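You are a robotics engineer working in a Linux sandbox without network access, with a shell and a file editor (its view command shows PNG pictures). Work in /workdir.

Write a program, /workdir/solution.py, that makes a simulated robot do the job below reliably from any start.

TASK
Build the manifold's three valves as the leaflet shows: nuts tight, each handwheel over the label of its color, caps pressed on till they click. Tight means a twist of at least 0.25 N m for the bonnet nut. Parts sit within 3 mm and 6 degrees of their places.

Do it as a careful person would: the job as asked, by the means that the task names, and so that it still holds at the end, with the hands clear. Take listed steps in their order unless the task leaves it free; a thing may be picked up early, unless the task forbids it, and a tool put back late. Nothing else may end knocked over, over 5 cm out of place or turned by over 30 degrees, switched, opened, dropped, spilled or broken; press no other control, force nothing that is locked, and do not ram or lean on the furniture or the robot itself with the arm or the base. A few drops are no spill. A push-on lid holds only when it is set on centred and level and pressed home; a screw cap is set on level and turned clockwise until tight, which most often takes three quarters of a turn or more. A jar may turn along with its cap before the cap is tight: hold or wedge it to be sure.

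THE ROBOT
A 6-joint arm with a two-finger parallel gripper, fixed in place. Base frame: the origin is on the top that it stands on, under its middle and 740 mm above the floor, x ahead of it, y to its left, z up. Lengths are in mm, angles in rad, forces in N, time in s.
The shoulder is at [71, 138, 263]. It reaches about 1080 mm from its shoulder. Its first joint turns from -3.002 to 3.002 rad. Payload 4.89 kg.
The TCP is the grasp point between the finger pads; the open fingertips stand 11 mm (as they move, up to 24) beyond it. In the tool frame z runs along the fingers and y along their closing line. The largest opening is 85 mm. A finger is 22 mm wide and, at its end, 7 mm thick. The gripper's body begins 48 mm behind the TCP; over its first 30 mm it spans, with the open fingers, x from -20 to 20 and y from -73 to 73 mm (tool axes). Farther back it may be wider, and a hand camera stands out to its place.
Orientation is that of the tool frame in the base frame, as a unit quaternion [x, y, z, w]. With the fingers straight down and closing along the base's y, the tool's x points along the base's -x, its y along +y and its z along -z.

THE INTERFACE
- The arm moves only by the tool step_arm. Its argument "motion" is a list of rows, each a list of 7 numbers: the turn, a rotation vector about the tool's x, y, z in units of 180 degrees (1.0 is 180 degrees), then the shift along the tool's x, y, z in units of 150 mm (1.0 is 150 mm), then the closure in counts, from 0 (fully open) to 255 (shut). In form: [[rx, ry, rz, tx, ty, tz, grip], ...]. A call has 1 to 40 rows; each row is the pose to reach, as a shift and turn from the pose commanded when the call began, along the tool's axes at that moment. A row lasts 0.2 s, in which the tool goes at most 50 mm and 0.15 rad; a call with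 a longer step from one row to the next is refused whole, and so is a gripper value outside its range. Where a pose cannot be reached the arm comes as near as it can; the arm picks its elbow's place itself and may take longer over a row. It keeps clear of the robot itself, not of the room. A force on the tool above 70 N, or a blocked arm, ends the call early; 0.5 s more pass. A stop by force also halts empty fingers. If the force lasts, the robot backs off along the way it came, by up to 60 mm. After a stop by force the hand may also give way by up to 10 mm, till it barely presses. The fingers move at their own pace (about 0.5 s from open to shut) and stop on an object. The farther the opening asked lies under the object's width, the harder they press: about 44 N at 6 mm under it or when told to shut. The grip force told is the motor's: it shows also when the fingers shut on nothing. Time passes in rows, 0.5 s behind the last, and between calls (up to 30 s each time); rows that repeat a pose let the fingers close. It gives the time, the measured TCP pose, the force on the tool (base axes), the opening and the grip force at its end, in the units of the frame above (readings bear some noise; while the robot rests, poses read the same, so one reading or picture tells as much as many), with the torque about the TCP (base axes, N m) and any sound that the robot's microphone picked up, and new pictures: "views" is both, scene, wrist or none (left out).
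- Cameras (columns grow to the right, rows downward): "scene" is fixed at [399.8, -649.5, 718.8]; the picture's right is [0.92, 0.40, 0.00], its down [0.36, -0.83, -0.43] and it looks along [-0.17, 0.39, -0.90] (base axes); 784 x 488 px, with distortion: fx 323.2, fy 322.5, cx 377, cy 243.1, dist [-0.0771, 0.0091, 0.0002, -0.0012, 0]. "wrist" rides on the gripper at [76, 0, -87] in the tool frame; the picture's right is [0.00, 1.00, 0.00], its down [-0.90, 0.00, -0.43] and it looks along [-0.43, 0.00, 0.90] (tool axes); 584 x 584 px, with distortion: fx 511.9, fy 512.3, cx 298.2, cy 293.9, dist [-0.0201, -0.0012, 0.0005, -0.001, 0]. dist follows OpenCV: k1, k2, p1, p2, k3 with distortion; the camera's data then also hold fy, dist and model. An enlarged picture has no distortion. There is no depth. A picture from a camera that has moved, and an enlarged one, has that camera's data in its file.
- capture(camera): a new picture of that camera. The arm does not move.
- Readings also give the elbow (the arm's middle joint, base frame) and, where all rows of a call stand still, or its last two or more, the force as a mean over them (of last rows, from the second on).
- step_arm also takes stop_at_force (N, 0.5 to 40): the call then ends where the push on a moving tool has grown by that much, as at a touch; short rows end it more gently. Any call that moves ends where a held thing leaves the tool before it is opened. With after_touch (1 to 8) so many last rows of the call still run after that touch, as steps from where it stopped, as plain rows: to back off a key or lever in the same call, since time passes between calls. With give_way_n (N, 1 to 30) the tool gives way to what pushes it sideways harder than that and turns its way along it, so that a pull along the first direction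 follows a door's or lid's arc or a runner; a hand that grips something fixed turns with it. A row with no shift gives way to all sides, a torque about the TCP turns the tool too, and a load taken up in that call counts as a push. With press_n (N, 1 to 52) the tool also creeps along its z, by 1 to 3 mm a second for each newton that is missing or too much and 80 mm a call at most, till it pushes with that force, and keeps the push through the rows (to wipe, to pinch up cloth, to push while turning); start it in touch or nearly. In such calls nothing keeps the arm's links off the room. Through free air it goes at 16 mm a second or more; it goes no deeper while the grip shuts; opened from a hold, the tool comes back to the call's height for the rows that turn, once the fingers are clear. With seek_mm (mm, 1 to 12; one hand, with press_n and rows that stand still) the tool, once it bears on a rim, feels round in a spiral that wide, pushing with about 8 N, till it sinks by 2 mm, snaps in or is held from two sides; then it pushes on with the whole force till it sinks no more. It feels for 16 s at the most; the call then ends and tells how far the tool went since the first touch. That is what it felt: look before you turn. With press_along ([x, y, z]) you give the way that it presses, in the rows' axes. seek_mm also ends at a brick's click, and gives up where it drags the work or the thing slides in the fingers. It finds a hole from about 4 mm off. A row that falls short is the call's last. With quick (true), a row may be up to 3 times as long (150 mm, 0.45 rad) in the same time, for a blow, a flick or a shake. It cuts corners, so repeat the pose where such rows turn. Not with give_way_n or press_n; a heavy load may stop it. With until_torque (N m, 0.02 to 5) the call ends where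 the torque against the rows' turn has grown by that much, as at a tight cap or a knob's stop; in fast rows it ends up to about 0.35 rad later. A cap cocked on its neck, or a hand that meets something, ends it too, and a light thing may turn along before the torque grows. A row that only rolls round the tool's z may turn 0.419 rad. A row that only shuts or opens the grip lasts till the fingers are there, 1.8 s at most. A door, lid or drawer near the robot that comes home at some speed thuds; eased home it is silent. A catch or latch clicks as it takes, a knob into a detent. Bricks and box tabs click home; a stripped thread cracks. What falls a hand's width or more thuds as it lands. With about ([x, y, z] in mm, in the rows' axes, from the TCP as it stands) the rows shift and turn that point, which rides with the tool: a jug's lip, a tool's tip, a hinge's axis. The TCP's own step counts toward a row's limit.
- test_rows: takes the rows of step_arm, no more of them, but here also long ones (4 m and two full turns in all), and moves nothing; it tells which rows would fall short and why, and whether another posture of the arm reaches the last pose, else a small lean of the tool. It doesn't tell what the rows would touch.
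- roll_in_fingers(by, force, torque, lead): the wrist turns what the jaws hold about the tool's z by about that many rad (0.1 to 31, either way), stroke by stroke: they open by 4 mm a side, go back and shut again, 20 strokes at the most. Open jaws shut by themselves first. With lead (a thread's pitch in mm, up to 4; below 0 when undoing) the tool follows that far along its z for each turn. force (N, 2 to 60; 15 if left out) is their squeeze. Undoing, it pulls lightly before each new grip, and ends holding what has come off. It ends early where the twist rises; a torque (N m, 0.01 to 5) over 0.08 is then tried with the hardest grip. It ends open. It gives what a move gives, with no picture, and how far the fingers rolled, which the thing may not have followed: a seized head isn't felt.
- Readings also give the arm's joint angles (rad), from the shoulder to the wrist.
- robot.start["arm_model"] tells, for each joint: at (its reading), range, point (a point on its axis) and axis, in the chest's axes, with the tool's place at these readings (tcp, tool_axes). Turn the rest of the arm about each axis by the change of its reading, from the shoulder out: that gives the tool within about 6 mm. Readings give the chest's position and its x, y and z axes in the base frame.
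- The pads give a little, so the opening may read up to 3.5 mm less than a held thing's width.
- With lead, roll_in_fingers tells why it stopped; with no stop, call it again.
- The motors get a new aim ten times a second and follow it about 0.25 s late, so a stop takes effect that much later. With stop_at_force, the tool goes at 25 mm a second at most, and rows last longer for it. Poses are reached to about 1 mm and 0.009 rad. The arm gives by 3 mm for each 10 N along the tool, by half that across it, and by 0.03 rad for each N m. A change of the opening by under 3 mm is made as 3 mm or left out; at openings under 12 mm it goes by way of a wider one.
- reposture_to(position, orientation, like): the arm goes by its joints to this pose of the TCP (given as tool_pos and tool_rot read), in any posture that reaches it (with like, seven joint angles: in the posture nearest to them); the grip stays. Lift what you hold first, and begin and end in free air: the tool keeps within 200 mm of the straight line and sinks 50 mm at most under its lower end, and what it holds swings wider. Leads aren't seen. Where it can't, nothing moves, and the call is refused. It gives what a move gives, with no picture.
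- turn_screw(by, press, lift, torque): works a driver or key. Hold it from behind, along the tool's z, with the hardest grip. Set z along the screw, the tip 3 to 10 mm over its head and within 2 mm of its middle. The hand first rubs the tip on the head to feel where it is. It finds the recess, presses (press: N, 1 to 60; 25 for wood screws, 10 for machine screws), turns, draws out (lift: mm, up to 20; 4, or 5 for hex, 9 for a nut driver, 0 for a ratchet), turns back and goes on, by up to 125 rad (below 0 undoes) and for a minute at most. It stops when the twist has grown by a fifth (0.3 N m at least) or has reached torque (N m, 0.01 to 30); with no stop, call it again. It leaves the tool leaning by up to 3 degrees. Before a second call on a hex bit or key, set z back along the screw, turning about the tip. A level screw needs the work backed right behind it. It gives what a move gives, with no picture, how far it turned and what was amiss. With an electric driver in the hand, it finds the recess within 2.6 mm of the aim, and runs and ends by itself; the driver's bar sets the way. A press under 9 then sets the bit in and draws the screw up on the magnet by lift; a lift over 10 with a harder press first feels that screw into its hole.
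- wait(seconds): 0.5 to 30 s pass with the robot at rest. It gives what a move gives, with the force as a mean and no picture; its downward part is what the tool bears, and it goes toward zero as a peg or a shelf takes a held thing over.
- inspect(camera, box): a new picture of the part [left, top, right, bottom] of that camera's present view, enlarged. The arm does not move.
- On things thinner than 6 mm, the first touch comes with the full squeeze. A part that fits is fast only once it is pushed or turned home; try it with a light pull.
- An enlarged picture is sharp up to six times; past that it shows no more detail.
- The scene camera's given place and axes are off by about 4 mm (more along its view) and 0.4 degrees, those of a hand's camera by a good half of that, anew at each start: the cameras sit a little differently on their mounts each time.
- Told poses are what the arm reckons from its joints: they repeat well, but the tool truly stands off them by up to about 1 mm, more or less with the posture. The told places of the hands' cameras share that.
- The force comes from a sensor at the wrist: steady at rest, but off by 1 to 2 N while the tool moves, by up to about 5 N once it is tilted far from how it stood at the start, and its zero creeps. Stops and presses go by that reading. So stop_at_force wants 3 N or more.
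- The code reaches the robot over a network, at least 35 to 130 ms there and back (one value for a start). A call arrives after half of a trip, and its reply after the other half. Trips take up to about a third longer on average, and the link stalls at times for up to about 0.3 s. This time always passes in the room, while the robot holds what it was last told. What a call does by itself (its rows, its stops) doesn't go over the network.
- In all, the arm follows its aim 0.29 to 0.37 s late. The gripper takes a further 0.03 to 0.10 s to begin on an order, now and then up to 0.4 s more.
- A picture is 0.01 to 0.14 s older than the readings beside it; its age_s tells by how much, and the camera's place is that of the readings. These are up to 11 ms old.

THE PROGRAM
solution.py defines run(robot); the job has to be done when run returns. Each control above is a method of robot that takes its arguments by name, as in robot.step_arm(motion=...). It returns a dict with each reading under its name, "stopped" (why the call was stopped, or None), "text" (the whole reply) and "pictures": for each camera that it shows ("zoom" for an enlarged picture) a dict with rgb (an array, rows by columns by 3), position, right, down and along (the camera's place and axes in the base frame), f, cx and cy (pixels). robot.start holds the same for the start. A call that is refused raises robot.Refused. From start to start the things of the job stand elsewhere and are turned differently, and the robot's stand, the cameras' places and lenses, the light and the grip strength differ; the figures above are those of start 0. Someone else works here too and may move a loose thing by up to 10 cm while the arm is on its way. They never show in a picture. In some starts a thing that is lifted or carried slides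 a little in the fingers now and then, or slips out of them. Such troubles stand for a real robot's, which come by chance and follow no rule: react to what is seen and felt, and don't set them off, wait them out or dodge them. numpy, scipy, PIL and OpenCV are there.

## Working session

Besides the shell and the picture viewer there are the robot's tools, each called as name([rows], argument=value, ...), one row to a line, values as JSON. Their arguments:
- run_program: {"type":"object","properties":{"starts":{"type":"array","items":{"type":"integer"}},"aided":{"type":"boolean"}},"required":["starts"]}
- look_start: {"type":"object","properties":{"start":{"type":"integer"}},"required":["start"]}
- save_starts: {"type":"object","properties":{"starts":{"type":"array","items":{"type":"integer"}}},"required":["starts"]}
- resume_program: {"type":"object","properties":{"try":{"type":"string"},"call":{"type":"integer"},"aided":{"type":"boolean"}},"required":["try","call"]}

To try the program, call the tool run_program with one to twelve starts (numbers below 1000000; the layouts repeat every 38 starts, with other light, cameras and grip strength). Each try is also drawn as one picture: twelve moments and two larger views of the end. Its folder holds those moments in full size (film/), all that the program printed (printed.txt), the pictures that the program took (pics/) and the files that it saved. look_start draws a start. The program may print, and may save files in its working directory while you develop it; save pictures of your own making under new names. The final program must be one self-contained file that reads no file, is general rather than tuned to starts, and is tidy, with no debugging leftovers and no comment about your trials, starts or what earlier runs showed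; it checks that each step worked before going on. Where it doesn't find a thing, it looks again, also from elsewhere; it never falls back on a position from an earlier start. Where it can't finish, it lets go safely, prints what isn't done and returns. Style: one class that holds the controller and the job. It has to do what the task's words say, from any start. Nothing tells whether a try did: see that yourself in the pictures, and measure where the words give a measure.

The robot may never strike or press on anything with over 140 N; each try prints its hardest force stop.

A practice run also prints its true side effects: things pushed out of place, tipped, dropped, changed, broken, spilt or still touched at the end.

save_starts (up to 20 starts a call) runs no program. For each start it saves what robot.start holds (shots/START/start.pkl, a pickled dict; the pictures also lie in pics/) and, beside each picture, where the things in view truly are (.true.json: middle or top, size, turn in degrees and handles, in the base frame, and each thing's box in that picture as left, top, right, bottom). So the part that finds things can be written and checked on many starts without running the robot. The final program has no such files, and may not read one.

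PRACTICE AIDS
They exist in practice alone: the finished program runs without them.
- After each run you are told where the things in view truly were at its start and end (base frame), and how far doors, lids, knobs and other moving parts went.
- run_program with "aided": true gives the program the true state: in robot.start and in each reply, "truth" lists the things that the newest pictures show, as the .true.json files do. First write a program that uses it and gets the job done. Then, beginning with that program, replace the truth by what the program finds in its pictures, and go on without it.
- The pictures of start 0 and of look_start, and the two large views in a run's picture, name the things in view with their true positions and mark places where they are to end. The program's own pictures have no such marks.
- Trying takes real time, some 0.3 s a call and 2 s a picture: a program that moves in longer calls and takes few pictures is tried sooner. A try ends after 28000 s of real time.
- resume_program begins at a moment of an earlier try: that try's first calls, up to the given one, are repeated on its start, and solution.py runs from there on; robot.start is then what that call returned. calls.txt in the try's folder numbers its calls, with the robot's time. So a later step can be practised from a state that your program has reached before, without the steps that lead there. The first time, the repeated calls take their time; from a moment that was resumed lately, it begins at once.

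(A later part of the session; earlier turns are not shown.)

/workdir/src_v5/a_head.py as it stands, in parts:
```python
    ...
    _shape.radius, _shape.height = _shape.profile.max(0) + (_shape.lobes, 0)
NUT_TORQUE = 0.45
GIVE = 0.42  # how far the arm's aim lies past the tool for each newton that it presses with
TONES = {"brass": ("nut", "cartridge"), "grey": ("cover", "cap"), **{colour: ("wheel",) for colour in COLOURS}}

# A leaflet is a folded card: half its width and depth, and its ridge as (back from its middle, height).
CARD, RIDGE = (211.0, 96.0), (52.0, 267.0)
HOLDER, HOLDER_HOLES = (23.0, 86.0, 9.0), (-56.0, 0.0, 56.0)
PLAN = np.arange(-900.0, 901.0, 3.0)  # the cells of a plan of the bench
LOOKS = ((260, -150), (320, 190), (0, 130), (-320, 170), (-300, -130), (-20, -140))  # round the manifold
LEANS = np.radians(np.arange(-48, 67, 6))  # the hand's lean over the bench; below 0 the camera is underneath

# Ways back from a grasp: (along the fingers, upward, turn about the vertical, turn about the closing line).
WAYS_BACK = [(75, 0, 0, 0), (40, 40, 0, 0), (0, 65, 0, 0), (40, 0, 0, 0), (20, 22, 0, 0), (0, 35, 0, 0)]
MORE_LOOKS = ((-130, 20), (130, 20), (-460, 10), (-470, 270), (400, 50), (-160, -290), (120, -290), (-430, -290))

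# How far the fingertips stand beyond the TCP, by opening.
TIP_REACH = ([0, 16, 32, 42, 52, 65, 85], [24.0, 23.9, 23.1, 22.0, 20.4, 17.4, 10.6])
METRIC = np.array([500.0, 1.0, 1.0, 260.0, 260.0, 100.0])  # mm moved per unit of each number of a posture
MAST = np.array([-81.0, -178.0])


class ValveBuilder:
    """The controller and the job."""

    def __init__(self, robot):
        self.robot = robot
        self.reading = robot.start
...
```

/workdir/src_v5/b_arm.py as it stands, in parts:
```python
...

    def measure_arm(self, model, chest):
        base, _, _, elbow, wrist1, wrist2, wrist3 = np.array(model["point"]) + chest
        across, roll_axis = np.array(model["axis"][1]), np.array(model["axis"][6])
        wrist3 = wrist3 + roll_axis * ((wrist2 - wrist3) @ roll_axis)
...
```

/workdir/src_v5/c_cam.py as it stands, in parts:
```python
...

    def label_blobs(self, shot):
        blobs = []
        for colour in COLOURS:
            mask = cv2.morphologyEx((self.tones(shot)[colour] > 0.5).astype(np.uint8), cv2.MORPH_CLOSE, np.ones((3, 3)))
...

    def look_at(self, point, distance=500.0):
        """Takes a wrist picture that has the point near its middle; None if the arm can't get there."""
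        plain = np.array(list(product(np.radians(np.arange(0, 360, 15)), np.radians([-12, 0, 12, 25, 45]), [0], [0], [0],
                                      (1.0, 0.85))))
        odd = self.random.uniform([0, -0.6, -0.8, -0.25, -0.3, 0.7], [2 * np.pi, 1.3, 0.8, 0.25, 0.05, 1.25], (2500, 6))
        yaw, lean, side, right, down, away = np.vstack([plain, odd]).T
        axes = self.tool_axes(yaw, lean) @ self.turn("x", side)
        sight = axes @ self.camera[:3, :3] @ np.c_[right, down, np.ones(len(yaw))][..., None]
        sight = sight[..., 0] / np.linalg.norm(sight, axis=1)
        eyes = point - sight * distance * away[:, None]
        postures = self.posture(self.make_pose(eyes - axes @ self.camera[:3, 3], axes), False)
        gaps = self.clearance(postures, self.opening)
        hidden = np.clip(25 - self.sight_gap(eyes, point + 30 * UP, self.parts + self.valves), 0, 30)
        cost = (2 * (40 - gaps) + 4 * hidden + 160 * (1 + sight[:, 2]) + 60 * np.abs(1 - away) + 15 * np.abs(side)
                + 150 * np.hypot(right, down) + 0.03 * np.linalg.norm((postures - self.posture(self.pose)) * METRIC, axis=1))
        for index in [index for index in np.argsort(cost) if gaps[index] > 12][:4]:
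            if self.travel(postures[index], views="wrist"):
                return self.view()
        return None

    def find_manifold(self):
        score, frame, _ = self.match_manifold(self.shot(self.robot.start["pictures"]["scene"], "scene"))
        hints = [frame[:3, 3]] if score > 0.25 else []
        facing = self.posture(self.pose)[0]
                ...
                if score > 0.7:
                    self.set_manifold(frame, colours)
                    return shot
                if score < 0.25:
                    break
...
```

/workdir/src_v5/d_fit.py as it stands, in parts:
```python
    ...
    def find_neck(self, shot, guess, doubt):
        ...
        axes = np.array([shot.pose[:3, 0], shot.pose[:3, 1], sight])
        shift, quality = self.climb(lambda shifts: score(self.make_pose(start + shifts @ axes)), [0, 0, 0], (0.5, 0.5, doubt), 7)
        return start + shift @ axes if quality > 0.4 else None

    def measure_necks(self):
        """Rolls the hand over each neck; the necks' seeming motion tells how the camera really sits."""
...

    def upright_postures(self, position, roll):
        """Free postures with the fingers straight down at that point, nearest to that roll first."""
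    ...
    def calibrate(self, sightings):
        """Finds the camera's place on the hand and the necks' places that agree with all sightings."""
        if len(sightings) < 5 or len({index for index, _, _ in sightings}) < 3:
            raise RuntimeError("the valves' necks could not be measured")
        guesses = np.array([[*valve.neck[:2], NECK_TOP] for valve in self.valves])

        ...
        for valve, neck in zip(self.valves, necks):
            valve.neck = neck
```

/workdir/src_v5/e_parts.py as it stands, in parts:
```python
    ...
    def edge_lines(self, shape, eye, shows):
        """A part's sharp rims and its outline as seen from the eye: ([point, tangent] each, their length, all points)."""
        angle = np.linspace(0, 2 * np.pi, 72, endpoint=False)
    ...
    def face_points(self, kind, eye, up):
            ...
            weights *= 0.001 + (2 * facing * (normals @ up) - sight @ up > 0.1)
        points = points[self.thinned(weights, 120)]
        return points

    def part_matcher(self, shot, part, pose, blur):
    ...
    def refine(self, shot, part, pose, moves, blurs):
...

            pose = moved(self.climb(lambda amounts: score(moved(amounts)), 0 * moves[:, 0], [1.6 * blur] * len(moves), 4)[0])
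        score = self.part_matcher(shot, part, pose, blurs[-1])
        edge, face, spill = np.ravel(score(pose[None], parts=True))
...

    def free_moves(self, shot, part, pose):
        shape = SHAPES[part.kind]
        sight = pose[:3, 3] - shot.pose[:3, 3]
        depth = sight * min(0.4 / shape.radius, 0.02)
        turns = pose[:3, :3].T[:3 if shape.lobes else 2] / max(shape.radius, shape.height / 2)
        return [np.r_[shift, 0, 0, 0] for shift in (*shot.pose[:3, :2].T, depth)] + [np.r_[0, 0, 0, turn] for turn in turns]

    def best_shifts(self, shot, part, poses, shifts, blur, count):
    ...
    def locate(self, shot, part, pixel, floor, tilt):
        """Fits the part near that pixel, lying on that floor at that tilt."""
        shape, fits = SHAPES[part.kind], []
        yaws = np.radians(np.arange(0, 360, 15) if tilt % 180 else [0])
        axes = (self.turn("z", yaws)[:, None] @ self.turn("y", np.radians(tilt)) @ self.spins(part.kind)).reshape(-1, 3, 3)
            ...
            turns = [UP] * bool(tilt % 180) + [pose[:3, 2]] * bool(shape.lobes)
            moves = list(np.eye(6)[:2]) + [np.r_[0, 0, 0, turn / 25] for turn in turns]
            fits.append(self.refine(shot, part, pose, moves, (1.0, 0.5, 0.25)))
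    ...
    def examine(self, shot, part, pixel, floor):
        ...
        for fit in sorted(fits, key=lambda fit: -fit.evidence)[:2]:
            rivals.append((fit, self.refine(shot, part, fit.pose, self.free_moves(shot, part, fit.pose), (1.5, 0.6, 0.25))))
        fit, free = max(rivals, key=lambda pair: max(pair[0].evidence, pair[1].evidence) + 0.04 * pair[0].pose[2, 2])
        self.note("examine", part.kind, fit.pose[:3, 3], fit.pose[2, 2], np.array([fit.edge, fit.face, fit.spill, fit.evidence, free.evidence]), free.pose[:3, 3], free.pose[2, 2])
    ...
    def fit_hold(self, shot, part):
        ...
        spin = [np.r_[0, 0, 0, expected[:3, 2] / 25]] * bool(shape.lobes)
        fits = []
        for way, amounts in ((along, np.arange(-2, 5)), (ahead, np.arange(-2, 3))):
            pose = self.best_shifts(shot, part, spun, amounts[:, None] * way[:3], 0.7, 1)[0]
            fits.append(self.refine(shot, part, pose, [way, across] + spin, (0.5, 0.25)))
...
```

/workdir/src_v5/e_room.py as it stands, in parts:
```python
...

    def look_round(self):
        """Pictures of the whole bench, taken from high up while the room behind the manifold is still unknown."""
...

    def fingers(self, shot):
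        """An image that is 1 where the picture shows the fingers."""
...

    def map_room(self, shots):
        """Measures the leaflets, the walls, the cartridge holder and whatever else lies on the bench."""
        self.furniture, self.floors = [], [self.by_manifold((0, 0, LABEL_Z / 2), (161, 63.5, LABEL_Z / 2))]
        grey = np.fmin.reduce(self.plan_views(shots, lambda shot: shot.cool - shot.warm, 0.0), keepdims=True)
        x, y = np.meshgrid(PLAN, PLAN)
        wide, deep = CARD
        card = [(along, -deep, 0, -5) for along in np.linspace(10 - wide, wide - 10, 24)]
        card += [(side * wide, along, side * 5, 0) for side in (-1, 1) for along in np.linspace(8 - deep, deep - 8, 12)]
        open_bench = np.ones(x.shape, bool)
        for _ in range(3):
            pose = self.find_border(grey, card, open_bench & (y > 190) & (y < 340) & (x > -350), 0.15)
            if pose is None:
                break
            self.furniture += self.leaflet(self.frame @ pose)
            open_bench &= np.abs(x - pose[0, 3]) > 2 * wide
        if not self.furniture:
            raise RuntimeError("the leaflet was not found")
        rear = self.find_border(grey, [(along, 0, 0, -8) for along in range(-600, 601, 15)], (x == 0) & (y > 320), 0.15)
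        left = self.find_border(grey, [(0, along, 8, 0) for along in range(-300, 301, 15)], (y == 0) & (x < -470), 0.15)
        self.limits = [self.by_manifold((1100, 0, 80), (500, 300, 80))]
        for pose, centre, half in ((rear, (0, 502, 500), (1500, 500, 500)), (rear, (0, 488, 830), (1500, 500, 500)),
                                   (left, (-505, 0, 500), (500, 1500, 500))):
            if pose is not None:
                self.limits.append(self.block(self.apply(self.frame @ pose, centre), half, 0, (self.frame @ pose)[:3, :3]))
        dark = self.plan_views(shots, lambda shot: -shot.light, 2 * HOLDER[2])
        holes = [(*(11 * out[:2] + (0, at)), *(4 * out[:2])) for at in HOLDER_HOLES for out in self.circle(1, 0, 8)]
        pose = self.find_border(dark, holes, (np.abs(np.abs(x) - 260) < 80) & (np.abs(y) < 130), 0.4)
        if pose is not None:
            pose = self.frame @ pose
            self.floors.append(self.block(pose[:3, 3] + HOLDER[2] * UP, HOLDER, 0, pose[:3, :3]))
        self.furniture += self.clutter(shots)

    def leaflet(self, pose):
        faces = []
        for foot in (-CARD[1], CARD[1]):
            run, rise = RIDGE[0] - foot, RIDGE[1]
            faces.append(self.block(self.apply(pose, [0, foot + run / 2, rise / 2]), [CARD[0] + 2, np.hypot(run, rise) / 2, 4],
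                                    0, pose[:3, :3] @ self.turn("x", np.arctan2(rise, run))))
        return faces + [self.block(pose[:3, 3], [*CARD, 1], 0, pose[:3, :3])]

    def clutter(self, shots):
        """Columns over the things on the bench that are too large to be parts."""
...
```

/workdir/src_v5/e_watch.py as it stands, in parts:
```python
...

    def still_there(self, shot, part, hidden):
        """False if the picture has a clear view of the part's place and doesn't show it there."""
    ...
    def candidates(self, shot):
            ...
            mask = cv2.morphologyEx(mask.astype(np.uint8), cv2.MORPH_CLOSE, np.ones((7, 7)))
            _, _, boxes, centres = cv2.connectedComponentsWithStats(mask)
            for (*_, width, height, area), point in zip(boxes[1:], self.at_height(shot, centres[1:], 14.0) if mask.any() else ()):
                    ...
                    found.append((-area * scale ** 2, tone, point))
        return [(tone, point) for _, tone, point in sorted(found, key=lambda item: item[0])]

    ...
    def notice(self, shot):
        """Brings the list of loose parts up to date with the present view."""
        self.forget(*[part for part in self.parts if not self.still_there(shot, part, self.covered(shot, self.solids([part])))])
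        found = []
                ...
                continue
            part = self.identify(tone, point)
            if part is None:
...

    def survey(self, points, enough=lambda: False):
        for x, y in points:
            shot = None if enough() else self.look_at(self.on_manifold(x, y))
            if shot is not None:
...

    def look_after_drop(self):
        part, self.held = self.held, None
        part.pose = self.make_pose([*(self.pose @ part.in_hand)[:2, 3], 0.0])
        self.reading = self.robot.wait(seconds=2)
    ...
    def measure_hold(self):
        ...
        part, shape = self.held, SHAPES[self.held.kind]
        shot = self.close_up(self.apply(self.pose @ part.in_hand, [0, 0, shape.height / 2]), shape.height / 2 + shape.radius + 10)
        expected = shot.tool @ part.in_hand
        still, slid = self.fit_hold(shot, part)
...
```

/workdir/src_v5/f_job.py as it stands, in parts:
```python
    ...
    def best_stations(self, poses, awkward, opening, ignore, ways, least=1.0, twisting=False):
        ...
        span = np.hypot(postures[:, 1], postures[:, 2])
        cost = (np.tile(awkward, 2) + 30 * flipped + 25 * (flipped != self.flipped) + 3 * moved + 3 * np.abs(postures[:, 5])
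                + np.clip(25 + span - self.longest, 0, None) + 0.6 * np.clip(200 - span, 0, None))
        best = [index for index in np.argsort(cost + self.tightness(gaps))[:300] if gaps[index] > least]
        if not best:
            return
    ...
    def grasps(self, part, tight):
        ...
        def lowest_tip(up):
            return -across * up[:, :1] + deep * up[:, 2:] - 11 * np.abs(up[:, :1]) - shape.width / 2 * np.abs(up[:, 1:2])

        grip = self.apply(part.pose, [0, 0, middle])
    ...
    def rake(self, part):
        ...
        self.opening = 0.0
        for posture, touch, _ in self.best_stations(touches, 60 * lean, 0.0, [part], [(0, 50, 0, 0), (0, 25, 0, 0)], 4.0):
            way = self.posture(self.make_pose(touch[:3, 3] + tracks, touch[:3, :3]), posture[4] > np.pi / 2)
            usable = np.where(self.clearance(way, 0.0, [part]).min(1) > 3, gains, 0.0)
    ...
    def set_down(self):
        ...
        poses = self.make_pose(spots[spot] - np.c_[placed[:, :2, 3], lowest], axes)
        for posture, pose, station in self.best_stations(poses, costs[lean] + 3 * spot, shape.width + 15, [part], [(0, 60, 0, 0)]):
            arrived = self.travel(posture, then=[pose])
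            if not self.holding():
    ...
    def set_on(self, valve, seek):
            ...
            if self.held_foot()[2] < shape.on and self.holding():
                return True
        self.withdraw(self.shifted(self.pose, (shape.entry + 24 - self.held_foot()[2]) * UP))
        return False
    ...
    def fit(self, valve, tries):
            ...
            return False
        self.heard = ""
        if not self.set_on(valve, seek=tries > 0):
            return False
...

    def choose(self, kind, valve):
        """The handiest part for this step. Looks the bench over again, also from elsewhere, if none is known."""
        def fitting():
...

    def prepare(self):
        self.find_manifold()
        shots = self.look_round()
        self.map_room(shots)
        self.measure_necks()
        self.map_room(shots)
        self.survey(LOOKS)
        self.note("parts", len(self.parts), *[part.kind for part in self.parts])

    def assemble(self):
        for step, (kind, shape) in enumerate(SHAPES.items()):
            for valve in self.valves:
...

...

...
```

```bash
cd /workdir && cat > e1.py <<'EOF'
from ed import *
# ---- c_cam
cut('c_cam','    def look_at(self, point, distance=500.0):','    def find_manifold','''    def look_at(self, point, distance=500.0):
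        """Takes a wrist picture that has the point near its middle; None if the arm can't get there."""
        plain = list(product(np.radians(np.arange(0, 360, 15)), np.radians([-12, 0, 12, 25, 45]),
                             [0], [0], [0], (1.0, 0.85)))
        odd = self.random.uniform([0, -0.6, -0.8, -0.25, -0.3, 0.7], [2 * np.pi, 1.3, 0.8, 0.25, 0.05, 1.25], (2500, 6))
        yaw, lean, side, right, down, away = np.vstack([plain, odd]).T
        axes = self.tool_axes(yaw, lean) @ self.turn("x", side)
        sight = axes @ self.camera[:3, :3] @ np.c_[right, down, np.ones(len(yaw))][..., None]
        sight = sight[..., 0] / np.linalg.norm(sight, axis=1)
        eyes = point - sight * distance * away[:, None]
        postures = self.posture(self.make_pose(eyes - axes @ self.camera[:3, 3], axes), False)
        gaps = self.clearance(postures, self.opening)
        hidden = np.clip(25 - self.sight_gap(eyes, point + 30 * UP, self.parts + self.valves), 0, 30)
        way = np.linalg.norm((postures - self.posture(self.pose)) * METRIC, axis=1)
        cost = (2 * (40 - gaps) + 4 * hidden + 160 * (1 + sight[:, 2]) + 60 * np.abs(1 - away) + 15 * np.abs(side)
                + 150 * np.hypot(right, down) + 0.03 * way)
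        for index in [index for index in np.argsort(cost) if gaps[index] > 12][:4]:
            if self.travel(postures[index], views="wrist"):
                return self.view()
        return None

''')
sub('c_cam','''    def find_manifold(self):
''','''    def find_manifold(self):
        """Looks with the hand where the scene camera hints at the manifold, and then all round the robot."""
''')
sub('c_cam','''                    self.set_manifold(frame, colours)
                    return shot
''','''                    self.set_manifold(frame, colours)
                    return
''')
sub('c_cam','''    def label_blobs(self, shot):
''','''    def label_blobs(self, shot):
        """Where on the bench the picture shows coloured patches of about a label's size."""
''')
# ---- d_fit
sub('d_fit','''        shift, quality = self.climb(lambda shifts: score(self.make_pose(start + shifts @ axes)), [0, 0, 0], (0.5, 0.5, doubt), 7)
''','''        shift, quality = self.climb(lambda shifts: score(self.make_pose(start + shifts @ axes)),
                                    [0, 0, 0], (0.5, 0.5, doubt), 7)
''')
cut('d_fit','    def measure_necks(self):','    def upright_postures','''    def neck_shots(self, plan):
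        """Close pictures of the necks, each with its neck's number, from the (neck below, height, roll) of the plan."""
        shots = []
        for below, height, roll in plan:
            postures = self.upright_postures([*self.valves[below].neck[:2], height], roll)
            posture = next((posture for posture in postures if self.travel(posture)), None)
            if posture is None:
                continue
            self.line(self.links(posture).pose, rest=1)
            for index, valve in enumerate(self.valves):
                in_view = np.abs(self.project(self.lens_now(), valve.neck) - 292).max() < 262
                if index == below or height > 200 and in_view:
                    shots.append((index, self.close_up(valve.neck, 27)))
        return shots

    def sightings(self, shots, doubt):
        """(neck's number, tool's pose, neck in the camera's frame) for each picture that shows its neck."""
        found = []
        for index, shot in shots:
            shot.pose = shot.tool @ self.camera
            seen = self.find_neck(shot, self.valves[index].neck, doubt)
            if seen is not None:
                found.append((index, shot.tool, self.apply(np.linalg.inv(shot.pose), seen)))
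        return found

    def measure_necks(self):
        """Rolls the hand over each neck; the necks' seeming motion tells how the camera really sits."""
        shots = []
        for plan in NECK_VIEWS:
            shots += self.neck_shots(plan)
            if all(self.calibrate(self.sightings(shots, doubt)) for doubt in (3.0, 0.5)):
                return
        raise RuntimeError("the valves' necks could not be measured")

''')
sub('d_fit','''        """Finds the camera's place on the hand and the necks' places that agree with all sightings."""
        if len(sightings) < 5 or len({index for index, _, _ in sightings}) < 3:
            raise RuntimeError("the valves' necks could not be measured")
''','''        """Finds the places of the camera and of the necks that agree with the sightings; False if these are too few."""
        if len(sightings) < 5 or len({index for index, _, _ in sightings}) < 3:
            return False
''')
sub('d_fit','''            valve.neck = neck
''','''            valve.neck = neck
        return True
''')
# ---- a_head
cut('a_head','# A leaflet is a folded card','# How far the fingertips stand','''# A leaflet is a folded card: half its width and depth, and its ridge as (back from its middle, height).
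CARD, RIDGE = (211.0, 96.0), (52.0, 267.0)
HOLDER, HOLDER_HOLES = (23.0, 86.0, 9.0), (-56.0, 0.0, 56.0)  # the cartridge holder's half sizes, and its holes
PLAN = np.arange(-900.0, 901.0, 3.0)  # the cells of a plan of the bench

# Points round the manifold to look at, and further ones for when something is missing.
LOOKS = ((260, -150), (320, 190), (0, 130), (-320, 170), (-300, -130), (-20, -140))
MORE_LOOKS = ((-130, 20), (130, 20), (-460, 10), (-470, 270), (400, 50), (-160, -290), (120, -290), (-430, -290))

# Views of the necks as (neck under the hand, height, roll), and further ones for when those don't suffice.
NECK_VIEWS = (
    [(1, 210, -1.55), (1, 210, 1.55), (1, 120, 1.55), (1, 120, -1.55),
     (0, 120, -1.55), (0, 120, 1.55), (2, 120, 1.55), (2, 120, -1.55)],
    list(product(range(3), [150], (-2.3, 0.0, 2.3))),
)

LEANS = np.radians(np.arange(-48, 67, 6))  # the hand's lean over the bench; below 0 the camera is underneath

# Ways back from a grasp: (along the fingers, upward, turn about the vertical, turn about the closing line).
WAYS_BACK = [(75, 0, 0, 0), (40, 40, 0, 0), (0, 65, 0, 0), (40, 0, 0, 0), (20, 22, 0, 0), (0, 35, 0, 0)]

''')
sub('a_head','''MAST = np.array([-81.0, -178.0])
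''','''MAST = np.array([-81.0, -178.0])  # the post on the robot's own mounting plate
''')
sub('a_head','''NUT_TORQUE = 0.45
''','''NUT_TORQUE = 0.45  # N m
''')
sub('a_head','''        self.heard = ""
''','''        self.heard = ""  # the sounds since a part was last brought to a valve
''')
sub('a_head','''    def measure_arm(self, model, chest):
''','''    def measure_arm(self, model, chest):
        """Takes the lengths of the arm's links from the robot's description of its joints."""
''')
# ---- e_room
cut('e_room','    def look_round(self):','    def fingers','''    def look_round(self, points):
        """Pictures of the bench, taken from high up while the room behind the manifold is still unknown."""
        self.limits = [self.by_manifold((0, 560, 145), (1500, 500, 145)),
                       self.by_manifold((0, 860, 700), (1500, 500, 700)),
                       self.by_manifold((0, 0, 75), (1500, 1500, 75))]
        shots = [self.look_at(self.on_manifold(x, y)) for x, y in points]
        return [shot for shot in shots if shot is not None]

''')
cut('e_room','    def map_room(self, shots):','    def clutter','''    def map_room(self, shots):
        """Measures the leaflets, the walls and the other things on the bench; says whether a leaflet was found."""
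        self.furniture, self.floors = [], [self.by_manifold((0, 0, LABEL_Z / 2), (161, 63.5, LABEL_Z / 2))]
        grey = np.fmin.reduce(self.plan_views(shots, lambda shot: shot.cool - shot.warm, 0.0), keepdims=True)
        self.furniture = self.leaflets(grey)
        if not self.furniture:
            return False
        self.limits = [self.by_manifold((1100, 0, 80), (500, 300, 80))] + self.walls(grey)
        self.floors += self.holders(shots)
        self.furniture += self.clutter(shots)
        return True

    def leaflets(self, grey):
        """Both faces and the footprint of each folded card that stands behind the manifold."""
        x, y = np.meshgrid(PLAN, PLAN)
        wide, deep = CARD
        card = [(along, -deep, 0, -5) for along in np.linspace(10 - wide, wide - 10, 24)]
        card += [(side * wide, along, side * 5, 0) for side in (-1, 1) for along in np.linspace(8 - deep, deep - 8, 12)]
        behind, blocks = (y > 190) & (y < 340) & (x > -350), []
        for _ in range(3):
            pose = self.find_border(grey, card, behind, 0.15)
            if pose is None:
                break
            behind &= np.abs(x - pose[0, 3]) > 2 * wide
            pose = self.frame @ pose
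            for foot in (-deep, deep):
                run, rise = RIDGE[0] - foot, RIDGE[1]
                blocks.append(self.block(self.apply(pose, [0, foot + run / 2, rise / 2]),
                                         [wide + 2, np.hypot(run, rise) / 2, 4], 0,
                                         pose[:3, :3] @ self.turn("x", np.arctan2(rise, run))))
            blocks.append(self.block(pose[:3, 3], [wide, deep, 1], 0, pose[:3, :3]))
        return blocks

    def walls(self, grey):
        """Blocks beyond the bench's rear and left edges."""
        x, y = np.meshgrid(PLAN, PLAN)
        rear = self.find_border(grey, [(at, 0, 0, -8) for at in range(-600, 601, 15)], (x == 0) & (y > 320), 0.15)
        left = self.find_border(grey, [(0, at, 8, 0) for at in range(-300, 301, 15)], (y == 0) & (x < -470), 0.15)
        sides = ((rear, (0, 502, 500), (1500, 500, 500)), (rear, (0, 488, 830), (1500, 500, 500)),
                 (left, (-505, 0, 500), (500, 1500, 500)))
        return [self.block(self.apply(self.frame @ pose, centre), half, 0, (self.frame @ pose)[:3, :3])
                for pose, centre, half in sides if pose is not None]

    def holders(self, shots):
        """The cartridge holder, known by its row of dark holes, if it stands beside the manifold."""
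        x, y = np.meshgrid(PLAN, PLAN)
        dark = self.plan_views(shots, lambda shot: -shot.light, 2 * HOLDER[2])
        holes = [(*(11 * out[:2] + (0, at)), *(4 * out[:2])) for at in HOLDER_HOLES for out in self.circle(1, 0, 8)]
        pose = self.find_border(dark, holes, (np.abs(np.abs(x) - 260) < 80) & (np.abs(y) < 130), 0.4)
        if pose is None:
            return []
        pose = self.frame @ pose
        return [self.block(pose[:3, 3] + HOLDER[2] * UP, HOLDER, 0, pose[:3, :3])]

''')
# ---- e_parts
sub('e_parts','''        """A part's sharp rims and its outline as seen from the eye: ([point, tangent] each, their length, all points)."""''',
'''        """A part's sharp rims and outline as the eye sees them: ([point, tangent] each, their length, all points)."""''')
sub('e_parts','''        points = points[self.thinned(weights, 120)]
        return points
''','''        return points[self.thinned(weights, 120)]
''')
sub('e_parts','''            pose = moved(self.climb(lambda amounts: score(moved(amounts)), 0 * moves[:, 0], [1.6 * blur] * len(moves), 4)[0])
''','''            steps = np.full(len(moves), 1.6 * blur)
            pose = moved(self.climb(lambda amounts: score(moved(amounts)), 0 * steps, steps, 4)[0])
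''')
sub('e_parts','''    def free_moves(self, shot, part, pose):
''','''    def free_moves(self, shot, part, pose):
        """The moves of a part that may lie anyhow: across the picture, in depth, and its turns."""
''')
sub('e_parts','''        return [np.r_[shift, 0, 0, 0] for shift in (*shot.pose[:3, :2].T, depth)] + [np.r_[0, 0, 0, turn] for turn in turns]
''','''        shifts = (*shot.pose[:3, :2].T, depth)
        return [np.r_[shift, 0, 0, 0] for shift in shifts] + [np.r_[0, 0, 0, turn] for turn in turns]
''')
cut('e_parts','''        shape, fits = SHAPES[part.kind], []
        yaws''','''            moves = list(np.eye(6)[:2])''','''        shape, lying, fits = SHAPES[part.kind], tilt % 180 != 0, []
        yaws = np.radians(np.arange(0, 360, 15) if lying else [0])
        axes = self.turn("z", yaws)[:, None] @ self.turn("y", np.radians(tilt)) @ self.spins(part.kind)
        axes = axes.reshape(-1, 3, 3)
        height = floor + self.depth(part.kind, axes[0, 2, 2]) + shape.height / 2 * axes[0, 2, 2]
        poses = self.make_pose(self.at_height(shot, pixel, height) - shape.height / 2 * axes[..., 2], axes)
        for pose in self.best_shifts(shot, part, poses, self.grid((14, 14, 0), (15, 15, 1)), 1.4, 4 if lying else 1):
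            turns = [UP] * lying + [pose[:3, 2]] * bool(shape.lobes)
''')
sub('e_parts','''            rivals.append((fit, self.refine(shot, part, fit.pose, self.free_moves(shot, part, fit.pose), (1.5, 0.6, 0.25))))
''','''            moves = self.free_moves(shot, part, fit.pose)
            rivals.append((fit, self.refine(shot, part, fit.pose, moves, (1.5, 0.6, 0.25))))
''')
sub('e_parts','''        fits = []
        for pose in self.best_shifts(shot, part, spun, shifts, 1.2, 1) + self.best_shifts(shot, part, poses, shifts, 1.2, 3):
''','''        starts = self.best_shifts(shot, part, spun, shifts, 1.2, 1)
        fits = []
        for pose in starts + self.best_shifts(shot, part, poses, shifts, 1.2, 3):
''')
# ---- e_watch
cut('e_watch','''            _, _, boxes, centres =''','''        return [(tone, point) for''','''            count, _, boxes, centres = cv2.connectedComponentsWithStats(mask)
            points = self.at_height(shot, centres[1:], 14.0) if count > 1 else ()
            for (*_, width, height, area), point in zip(boxes[1:], points):
                scale = np.linalg.norm(point - shot.pose[:3, 3]) / shot.lens[0, 0]
                sized = area * scale ** 2 > 80 and 7 < min(width, height) * scale and max(width, height) * scale < 110
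                on_bench = (self.in_manifold_frame(point)[1] > -390
                            and all(self.distance(point, block) > 8 for block in self.limits))
                if sized and on_bench and scale < 1.7:
                    found.append((-area * scale ** 2, tone, point))
''')
cut('e_watch','''        self.forget(*[part for part in self.parts if not self.still_there''','''            part = self.identify''','''        self.forget(*[part for part in self.parts if not self.still_there(shot, part)])
        found = []
        for tone, point in self.candidates(shot)[:14]:
            if any(self.hides(shot, self.outline(part), point) for part in found):
                continue
''')
cut('e_watch','''    def still_there(self''','''            return True
        return self.part_matcher''','''    def hides(self, shot, blocks, points):
        """Whether any of the points is outside the picture, or behind the hand or one of the blocks."""
        return np.any(self.lookup(shot, self.covered(shot, blocks).astype(np.float32), points) != 0)

    def still_there(self, shot, part):
        """False if the picture has a clear view of the part's place and doesn't show it there."""
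        body = self.apply(part.pose, self.circle(0.8 * SHAPES[part.kind].radius, 0.7 * SHAPES[part.kind].height, 8))
        ahead = (self.middle(part) - shot.pose[:3, 3]) @ shot.pose[:3, 2] > 50
        if not ahead or self.hides(shot, self.solids([part]), body):
''')
sub('e_watch','''        shot = self.close_up(self.apply(self.pose @ part.in_hand, [0, 0, shape.height / 2]), shape.height / 2 + shape.radius + 10)
''','''        middle = self.apply(self.pose @ part.in_hand, [0, 0, shape.height / 2])
        shot = self.close_up(middle, shape.height / 2 + shape.radius + 10)
''')
sub('e_watch','''    def survey(self, points, enough=lambda: False):
''','''    def survey(self, points, enough=lambda: False):
        """Looks for loose parts at one point after another, until there are enough."""
''')
sub('e_watch','''    def look_after_drop(self):
''','''    def look_after_drop(self):
        """Lets a part that has left the fingers come to rest, and looks for it under the hand."""
''')
# ---- f_job
sub('f_job','''        cost = (np.tile(awkward, 2) + 30 * flipped + 25 * (flipped != self.flipped) + 3 * moved + 3 * np.abs(postures[:, 5])
                + np.clip(25 + span - self.longest, 0, None) + 0.6 * np.clip(200 - span, 0, None))
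''','''        cost = (np.tile(awkward, 2) + 30 * flipped + 25 * (flipped != self.flipped)
                + 3 * moved + 3 * np.abs(postures[:, 5])
                + np.clip(25 + span - self.longest, 0, None) + 0.6 * np.clip(200 - span, 0, None))
''')
sub('f_job','''            return -across * up[:, :1] + deep * up[:, 2:] - 11 * np.abs(up[:, :1]) - shape.width / 2 * np.abs(up[:, 1:2])
''','''            x, y, z = np.split(up, 3, 1)
            return -across * x + deep * z - 11 * np.abs(x) - shape.width / 2 * np.abs(y)
''')
sub('f_job','''        for posture, touch, _ in self.best_stations(touches, 60 * lean, 0.0, [part], [(0, 50, 0, 0), (0, 25, 0, 0)], 4.0):
''','''        retreats = [(0, 50, 0, 0), (0, 25, 0, 0)]
        for posture, touch, _ in self.best_stations(touches, 60 * lean, 0.0, [part], retreats, 4.0):
''')
sub('f_job','''        for posture, pose, station in self.best_stations(poses, costs[lean] + 3 * spot, shape.width + 15, [part], [(0, 60, 0, 0)]):
''','''        awkward = costs[lean] + 3 * spot
        for posture, pose, station in self.best_stations(poses, awkward, shape.width + 15, [part], [(0, 60, 0, 0)]):
''')
sub('f_job','''    def choose(self, kind, valve):
''','''    # ------------------------------------------------------------------ the job

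    def choose(self, kind, valve):
''')
cut('f_job','    def prepare(self):',None,'''    def prepare(self):
        """Finds the manifold, what stands round it, and the loose parts."""
        self.find_manifold()
        shots = []
        for points in (LOOKS, MORE_LOOKS):
            shots += self.look_round(points)
            if self.map_room(shots):
                self.measure_necks()
                if self.map_room(shots):
                    self.survey(LOOKS)
                    self.note("parts", len(self.parts), *[part.kind for part in self.parts])
                    return
        raise RuntimeError("the leaflet was not found, so the room behind the manifold is unknown")

    def assemble(self):
        """The leaflet's steps in their order. A valve on which a step fails gets no later parts."""
        for step, (kind, shape) in enumerate(SHAPES.items()):
            for valve in self.valves:
                if len(valve.done) == step:
                    if self.build(kind, valve):
                        valve.done.append(kind)
                    valve.outline.append((shape.radius, shape.seat + shape.height))
                    self.empty_hand()

    def empty_hand(self):
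        """Sets down what is still held: on a free spot, or else on whatever is straight below."""
        for _ in range(3):
            if self.holding():
                self.set_down()
        if self.holding():
            above = self.pose
            self.nudge(-above[2, 3] * UP, step=5, stop_at_force=4)
            self.let_go()
            self.withdraw(above)
        self.held = None

    def stand_clear(self):
        self.empty_hand()
        if self.frame is not None:
            self.look_at(self.frame[:3, 3], 450.0)

    def report(self):
        if not self.valves:
            print("Not done: all three valves")
        for valve in self.valves:
            if len(valve.done) < len(SHAPES):
                print(f"Not done on the {valve.colour} valve:", ", ".join(list(SHAPES)[len(valve.done):]))

    def run(self):
        for stages in ((self.prepare, self.assemble), (self.stand_clear,)):
            try:
                for stage in stages:
                    stage()
            except (RuntimeError, ValueError, self.robot.Refused) as trouble:
                print("Stopped:", trouble)
        self.report()
''')
EOF
python3 e1.py
cat > src/r_fin.py <<'EOF'


def run(robot):
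    ValveBuilder(robot).run()
EOF
cat > fin.py <<'EOF'
import re,ast
s=''.join(open('src/%s.py'%f).read() for f in 'a_head,b_arm,c_cam,d_fit,e_room,e_parts,e_watch,f_job,r_fin'.split(','))
s=''.join(l for l in s.splitlines(True) if not re.match(r'\s*self\.(note|keep)\(',l))
open('final.py','w').write(s)
t=ast.parse(s)
print('lines',s.count('\n'),'long',[(i+1,len(l)) for i,l in enumerate(s.splitlines()) if len(l)>120])
names=re.findall(r'def (\w+)',s)+re.findall(r'^([A-Z_]+)\b',s,re.M)+['islice','permutations','product','minimum_filter1d','least_squares']
print('unused',[n for n in names if len(re.findall(r'\b%s\b'%n,s))<2])
EOF
python3 fin.py; grep -n -B2 -A2 'note("BLOCKED\|note("GONE\|note("MISG' src/f_job.py
```

```text
153-                part.in_hand[1, 3] -= self.apply(part.in_hand, [0, 0, np.mean(SHAPES[part.kind].band)])[1]
154-            else:
155:                self.note("MISGRIP", self.reading["width"])
156-                self.jaws(opening)
157-        else:
158:            self.note("BLOCKED")
159-        if self.held is None:
160-            self.misses.append((middle, grasp[:3, :3]))
--
379-                if home is not None:
380-                    return home
381:                self.note("GONE")
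382-            else:
383-                self.note("RETRY")Traceback (most recent call last):
  File "/workdir/e1.py", line 121, in <module>
    sub('a_head','''    def measure_arm(self, model, chest):
    ~~~^^^^^^^^^^^^^^^^^^^^^^^^^^^^^^^^^^^^^^^^^^^^^^^^^^^^^
    ''','''    def measure_arm(self, model, chest):
    ^^^^^^^^^^^^^^^^^^^^^^^^^^^^^^^^^^^^^^^^^^^^^^^
            """Takes the lengths of the arm's links from the robot's description of its joints."""
            ^^^^^^^^^^^^^^^^^^^^^^^^^^^^^^^^^^^^^^^^^^^^^^^^^^^^^^^^^^^^^^^^^^^^^^^^^^^^^^^^^^^^^^
    ''')
    ^^^^
  File "/workdir/ed.py", line 2, in sub
    f='src/'+f+'.py'; s=open(f).read(); assert s.count(a)==1,(f,a,s.count(a)); open(f,'w').write(s.replace(a,b))
                                               ^^^^^^^^^^^^^
AssertionError: ('src/a_head.py', '    def measure_arm(self, model, chest):\n', 0)
Traceback (most recent call last):
  File "/workdir/fin.py", line 5, in <module>
    t=ast.parse(s)
IndentationError: expected an indented block after 'else' statement on line 1393
```

```bash
cd /workdir && cp src_v5/*.py src/ && python3 - <<'EOF'
s=open('e1.py').read()
s=s.replace("sub('a_head','''    def measure_arm","sub('b_arm','''    def measure_arm")
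a=s.index("    def run(self):\n        for stages")
s=s[:a]+'''    def run(self):
        for stage in (self.assemble, self.stand_clear):
            try:
                stage()
            except Exception as trouble:
                print("Stopped:", repr(trouble))
        self.report()
\'\'\')
sub('f_job',\'\'\'        for step, (kind, shape) in enumerate(SHAPES.items()):
\'\'\',\'\'\'        self.prepare()
        for step, (kind, shape) in enumerate(SHAPES.items()):
\'\'\')
sub('f_job',\'\'\'        else:
            self.note("BLOCKED")
        if self.held is None:
\'\'\',\'\'\'        if self.held is None:
            self.note("NOTHELD")
\'\'\')
'''
open('e1.py','w').write(s)
EOF
python3 e1.py && python3 fin.py; cat summ.py
```

```text
lines 1707 long []
unused ['__init__']
import sys,glob,re
for d in sorted(glob.glob('runs/%s_start*'%sys.argv[1]),key=lambda x:int(x.split('start')[1])):
    out=[];kind='';last=0
    for l in open(d+'/log.txt'):
        if l[0]!='#': last=l.split()[0]
        if l.startswith('# pick'): kind=l.split()[2]
        if l.startswith('# parts') and l.split()[2]!='15': out.append(l[2:12])
        if re.match('# [A-Z]{4}',l): out.append(kind+':'+l.split()[1]+'@%s'%last)
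        elif 'left the tool' in l: out.append('%s:LEFT@%s'%(kind,last))
        elif 'stopped' in l and not re.search('as much as was asked|twist at the wrist',l): out.append(kind+':STOP@'+last)
        elif 'thud' in l or 'crack' in l: out.append('THUD@'+last)
    print(d.split('start')[1],'; '.join(out)[:500],open(d+'/printed.txt').read()[:300].strip())
```

```bash
cd /workdir && sh m.sh
```

```text
(no output)
```

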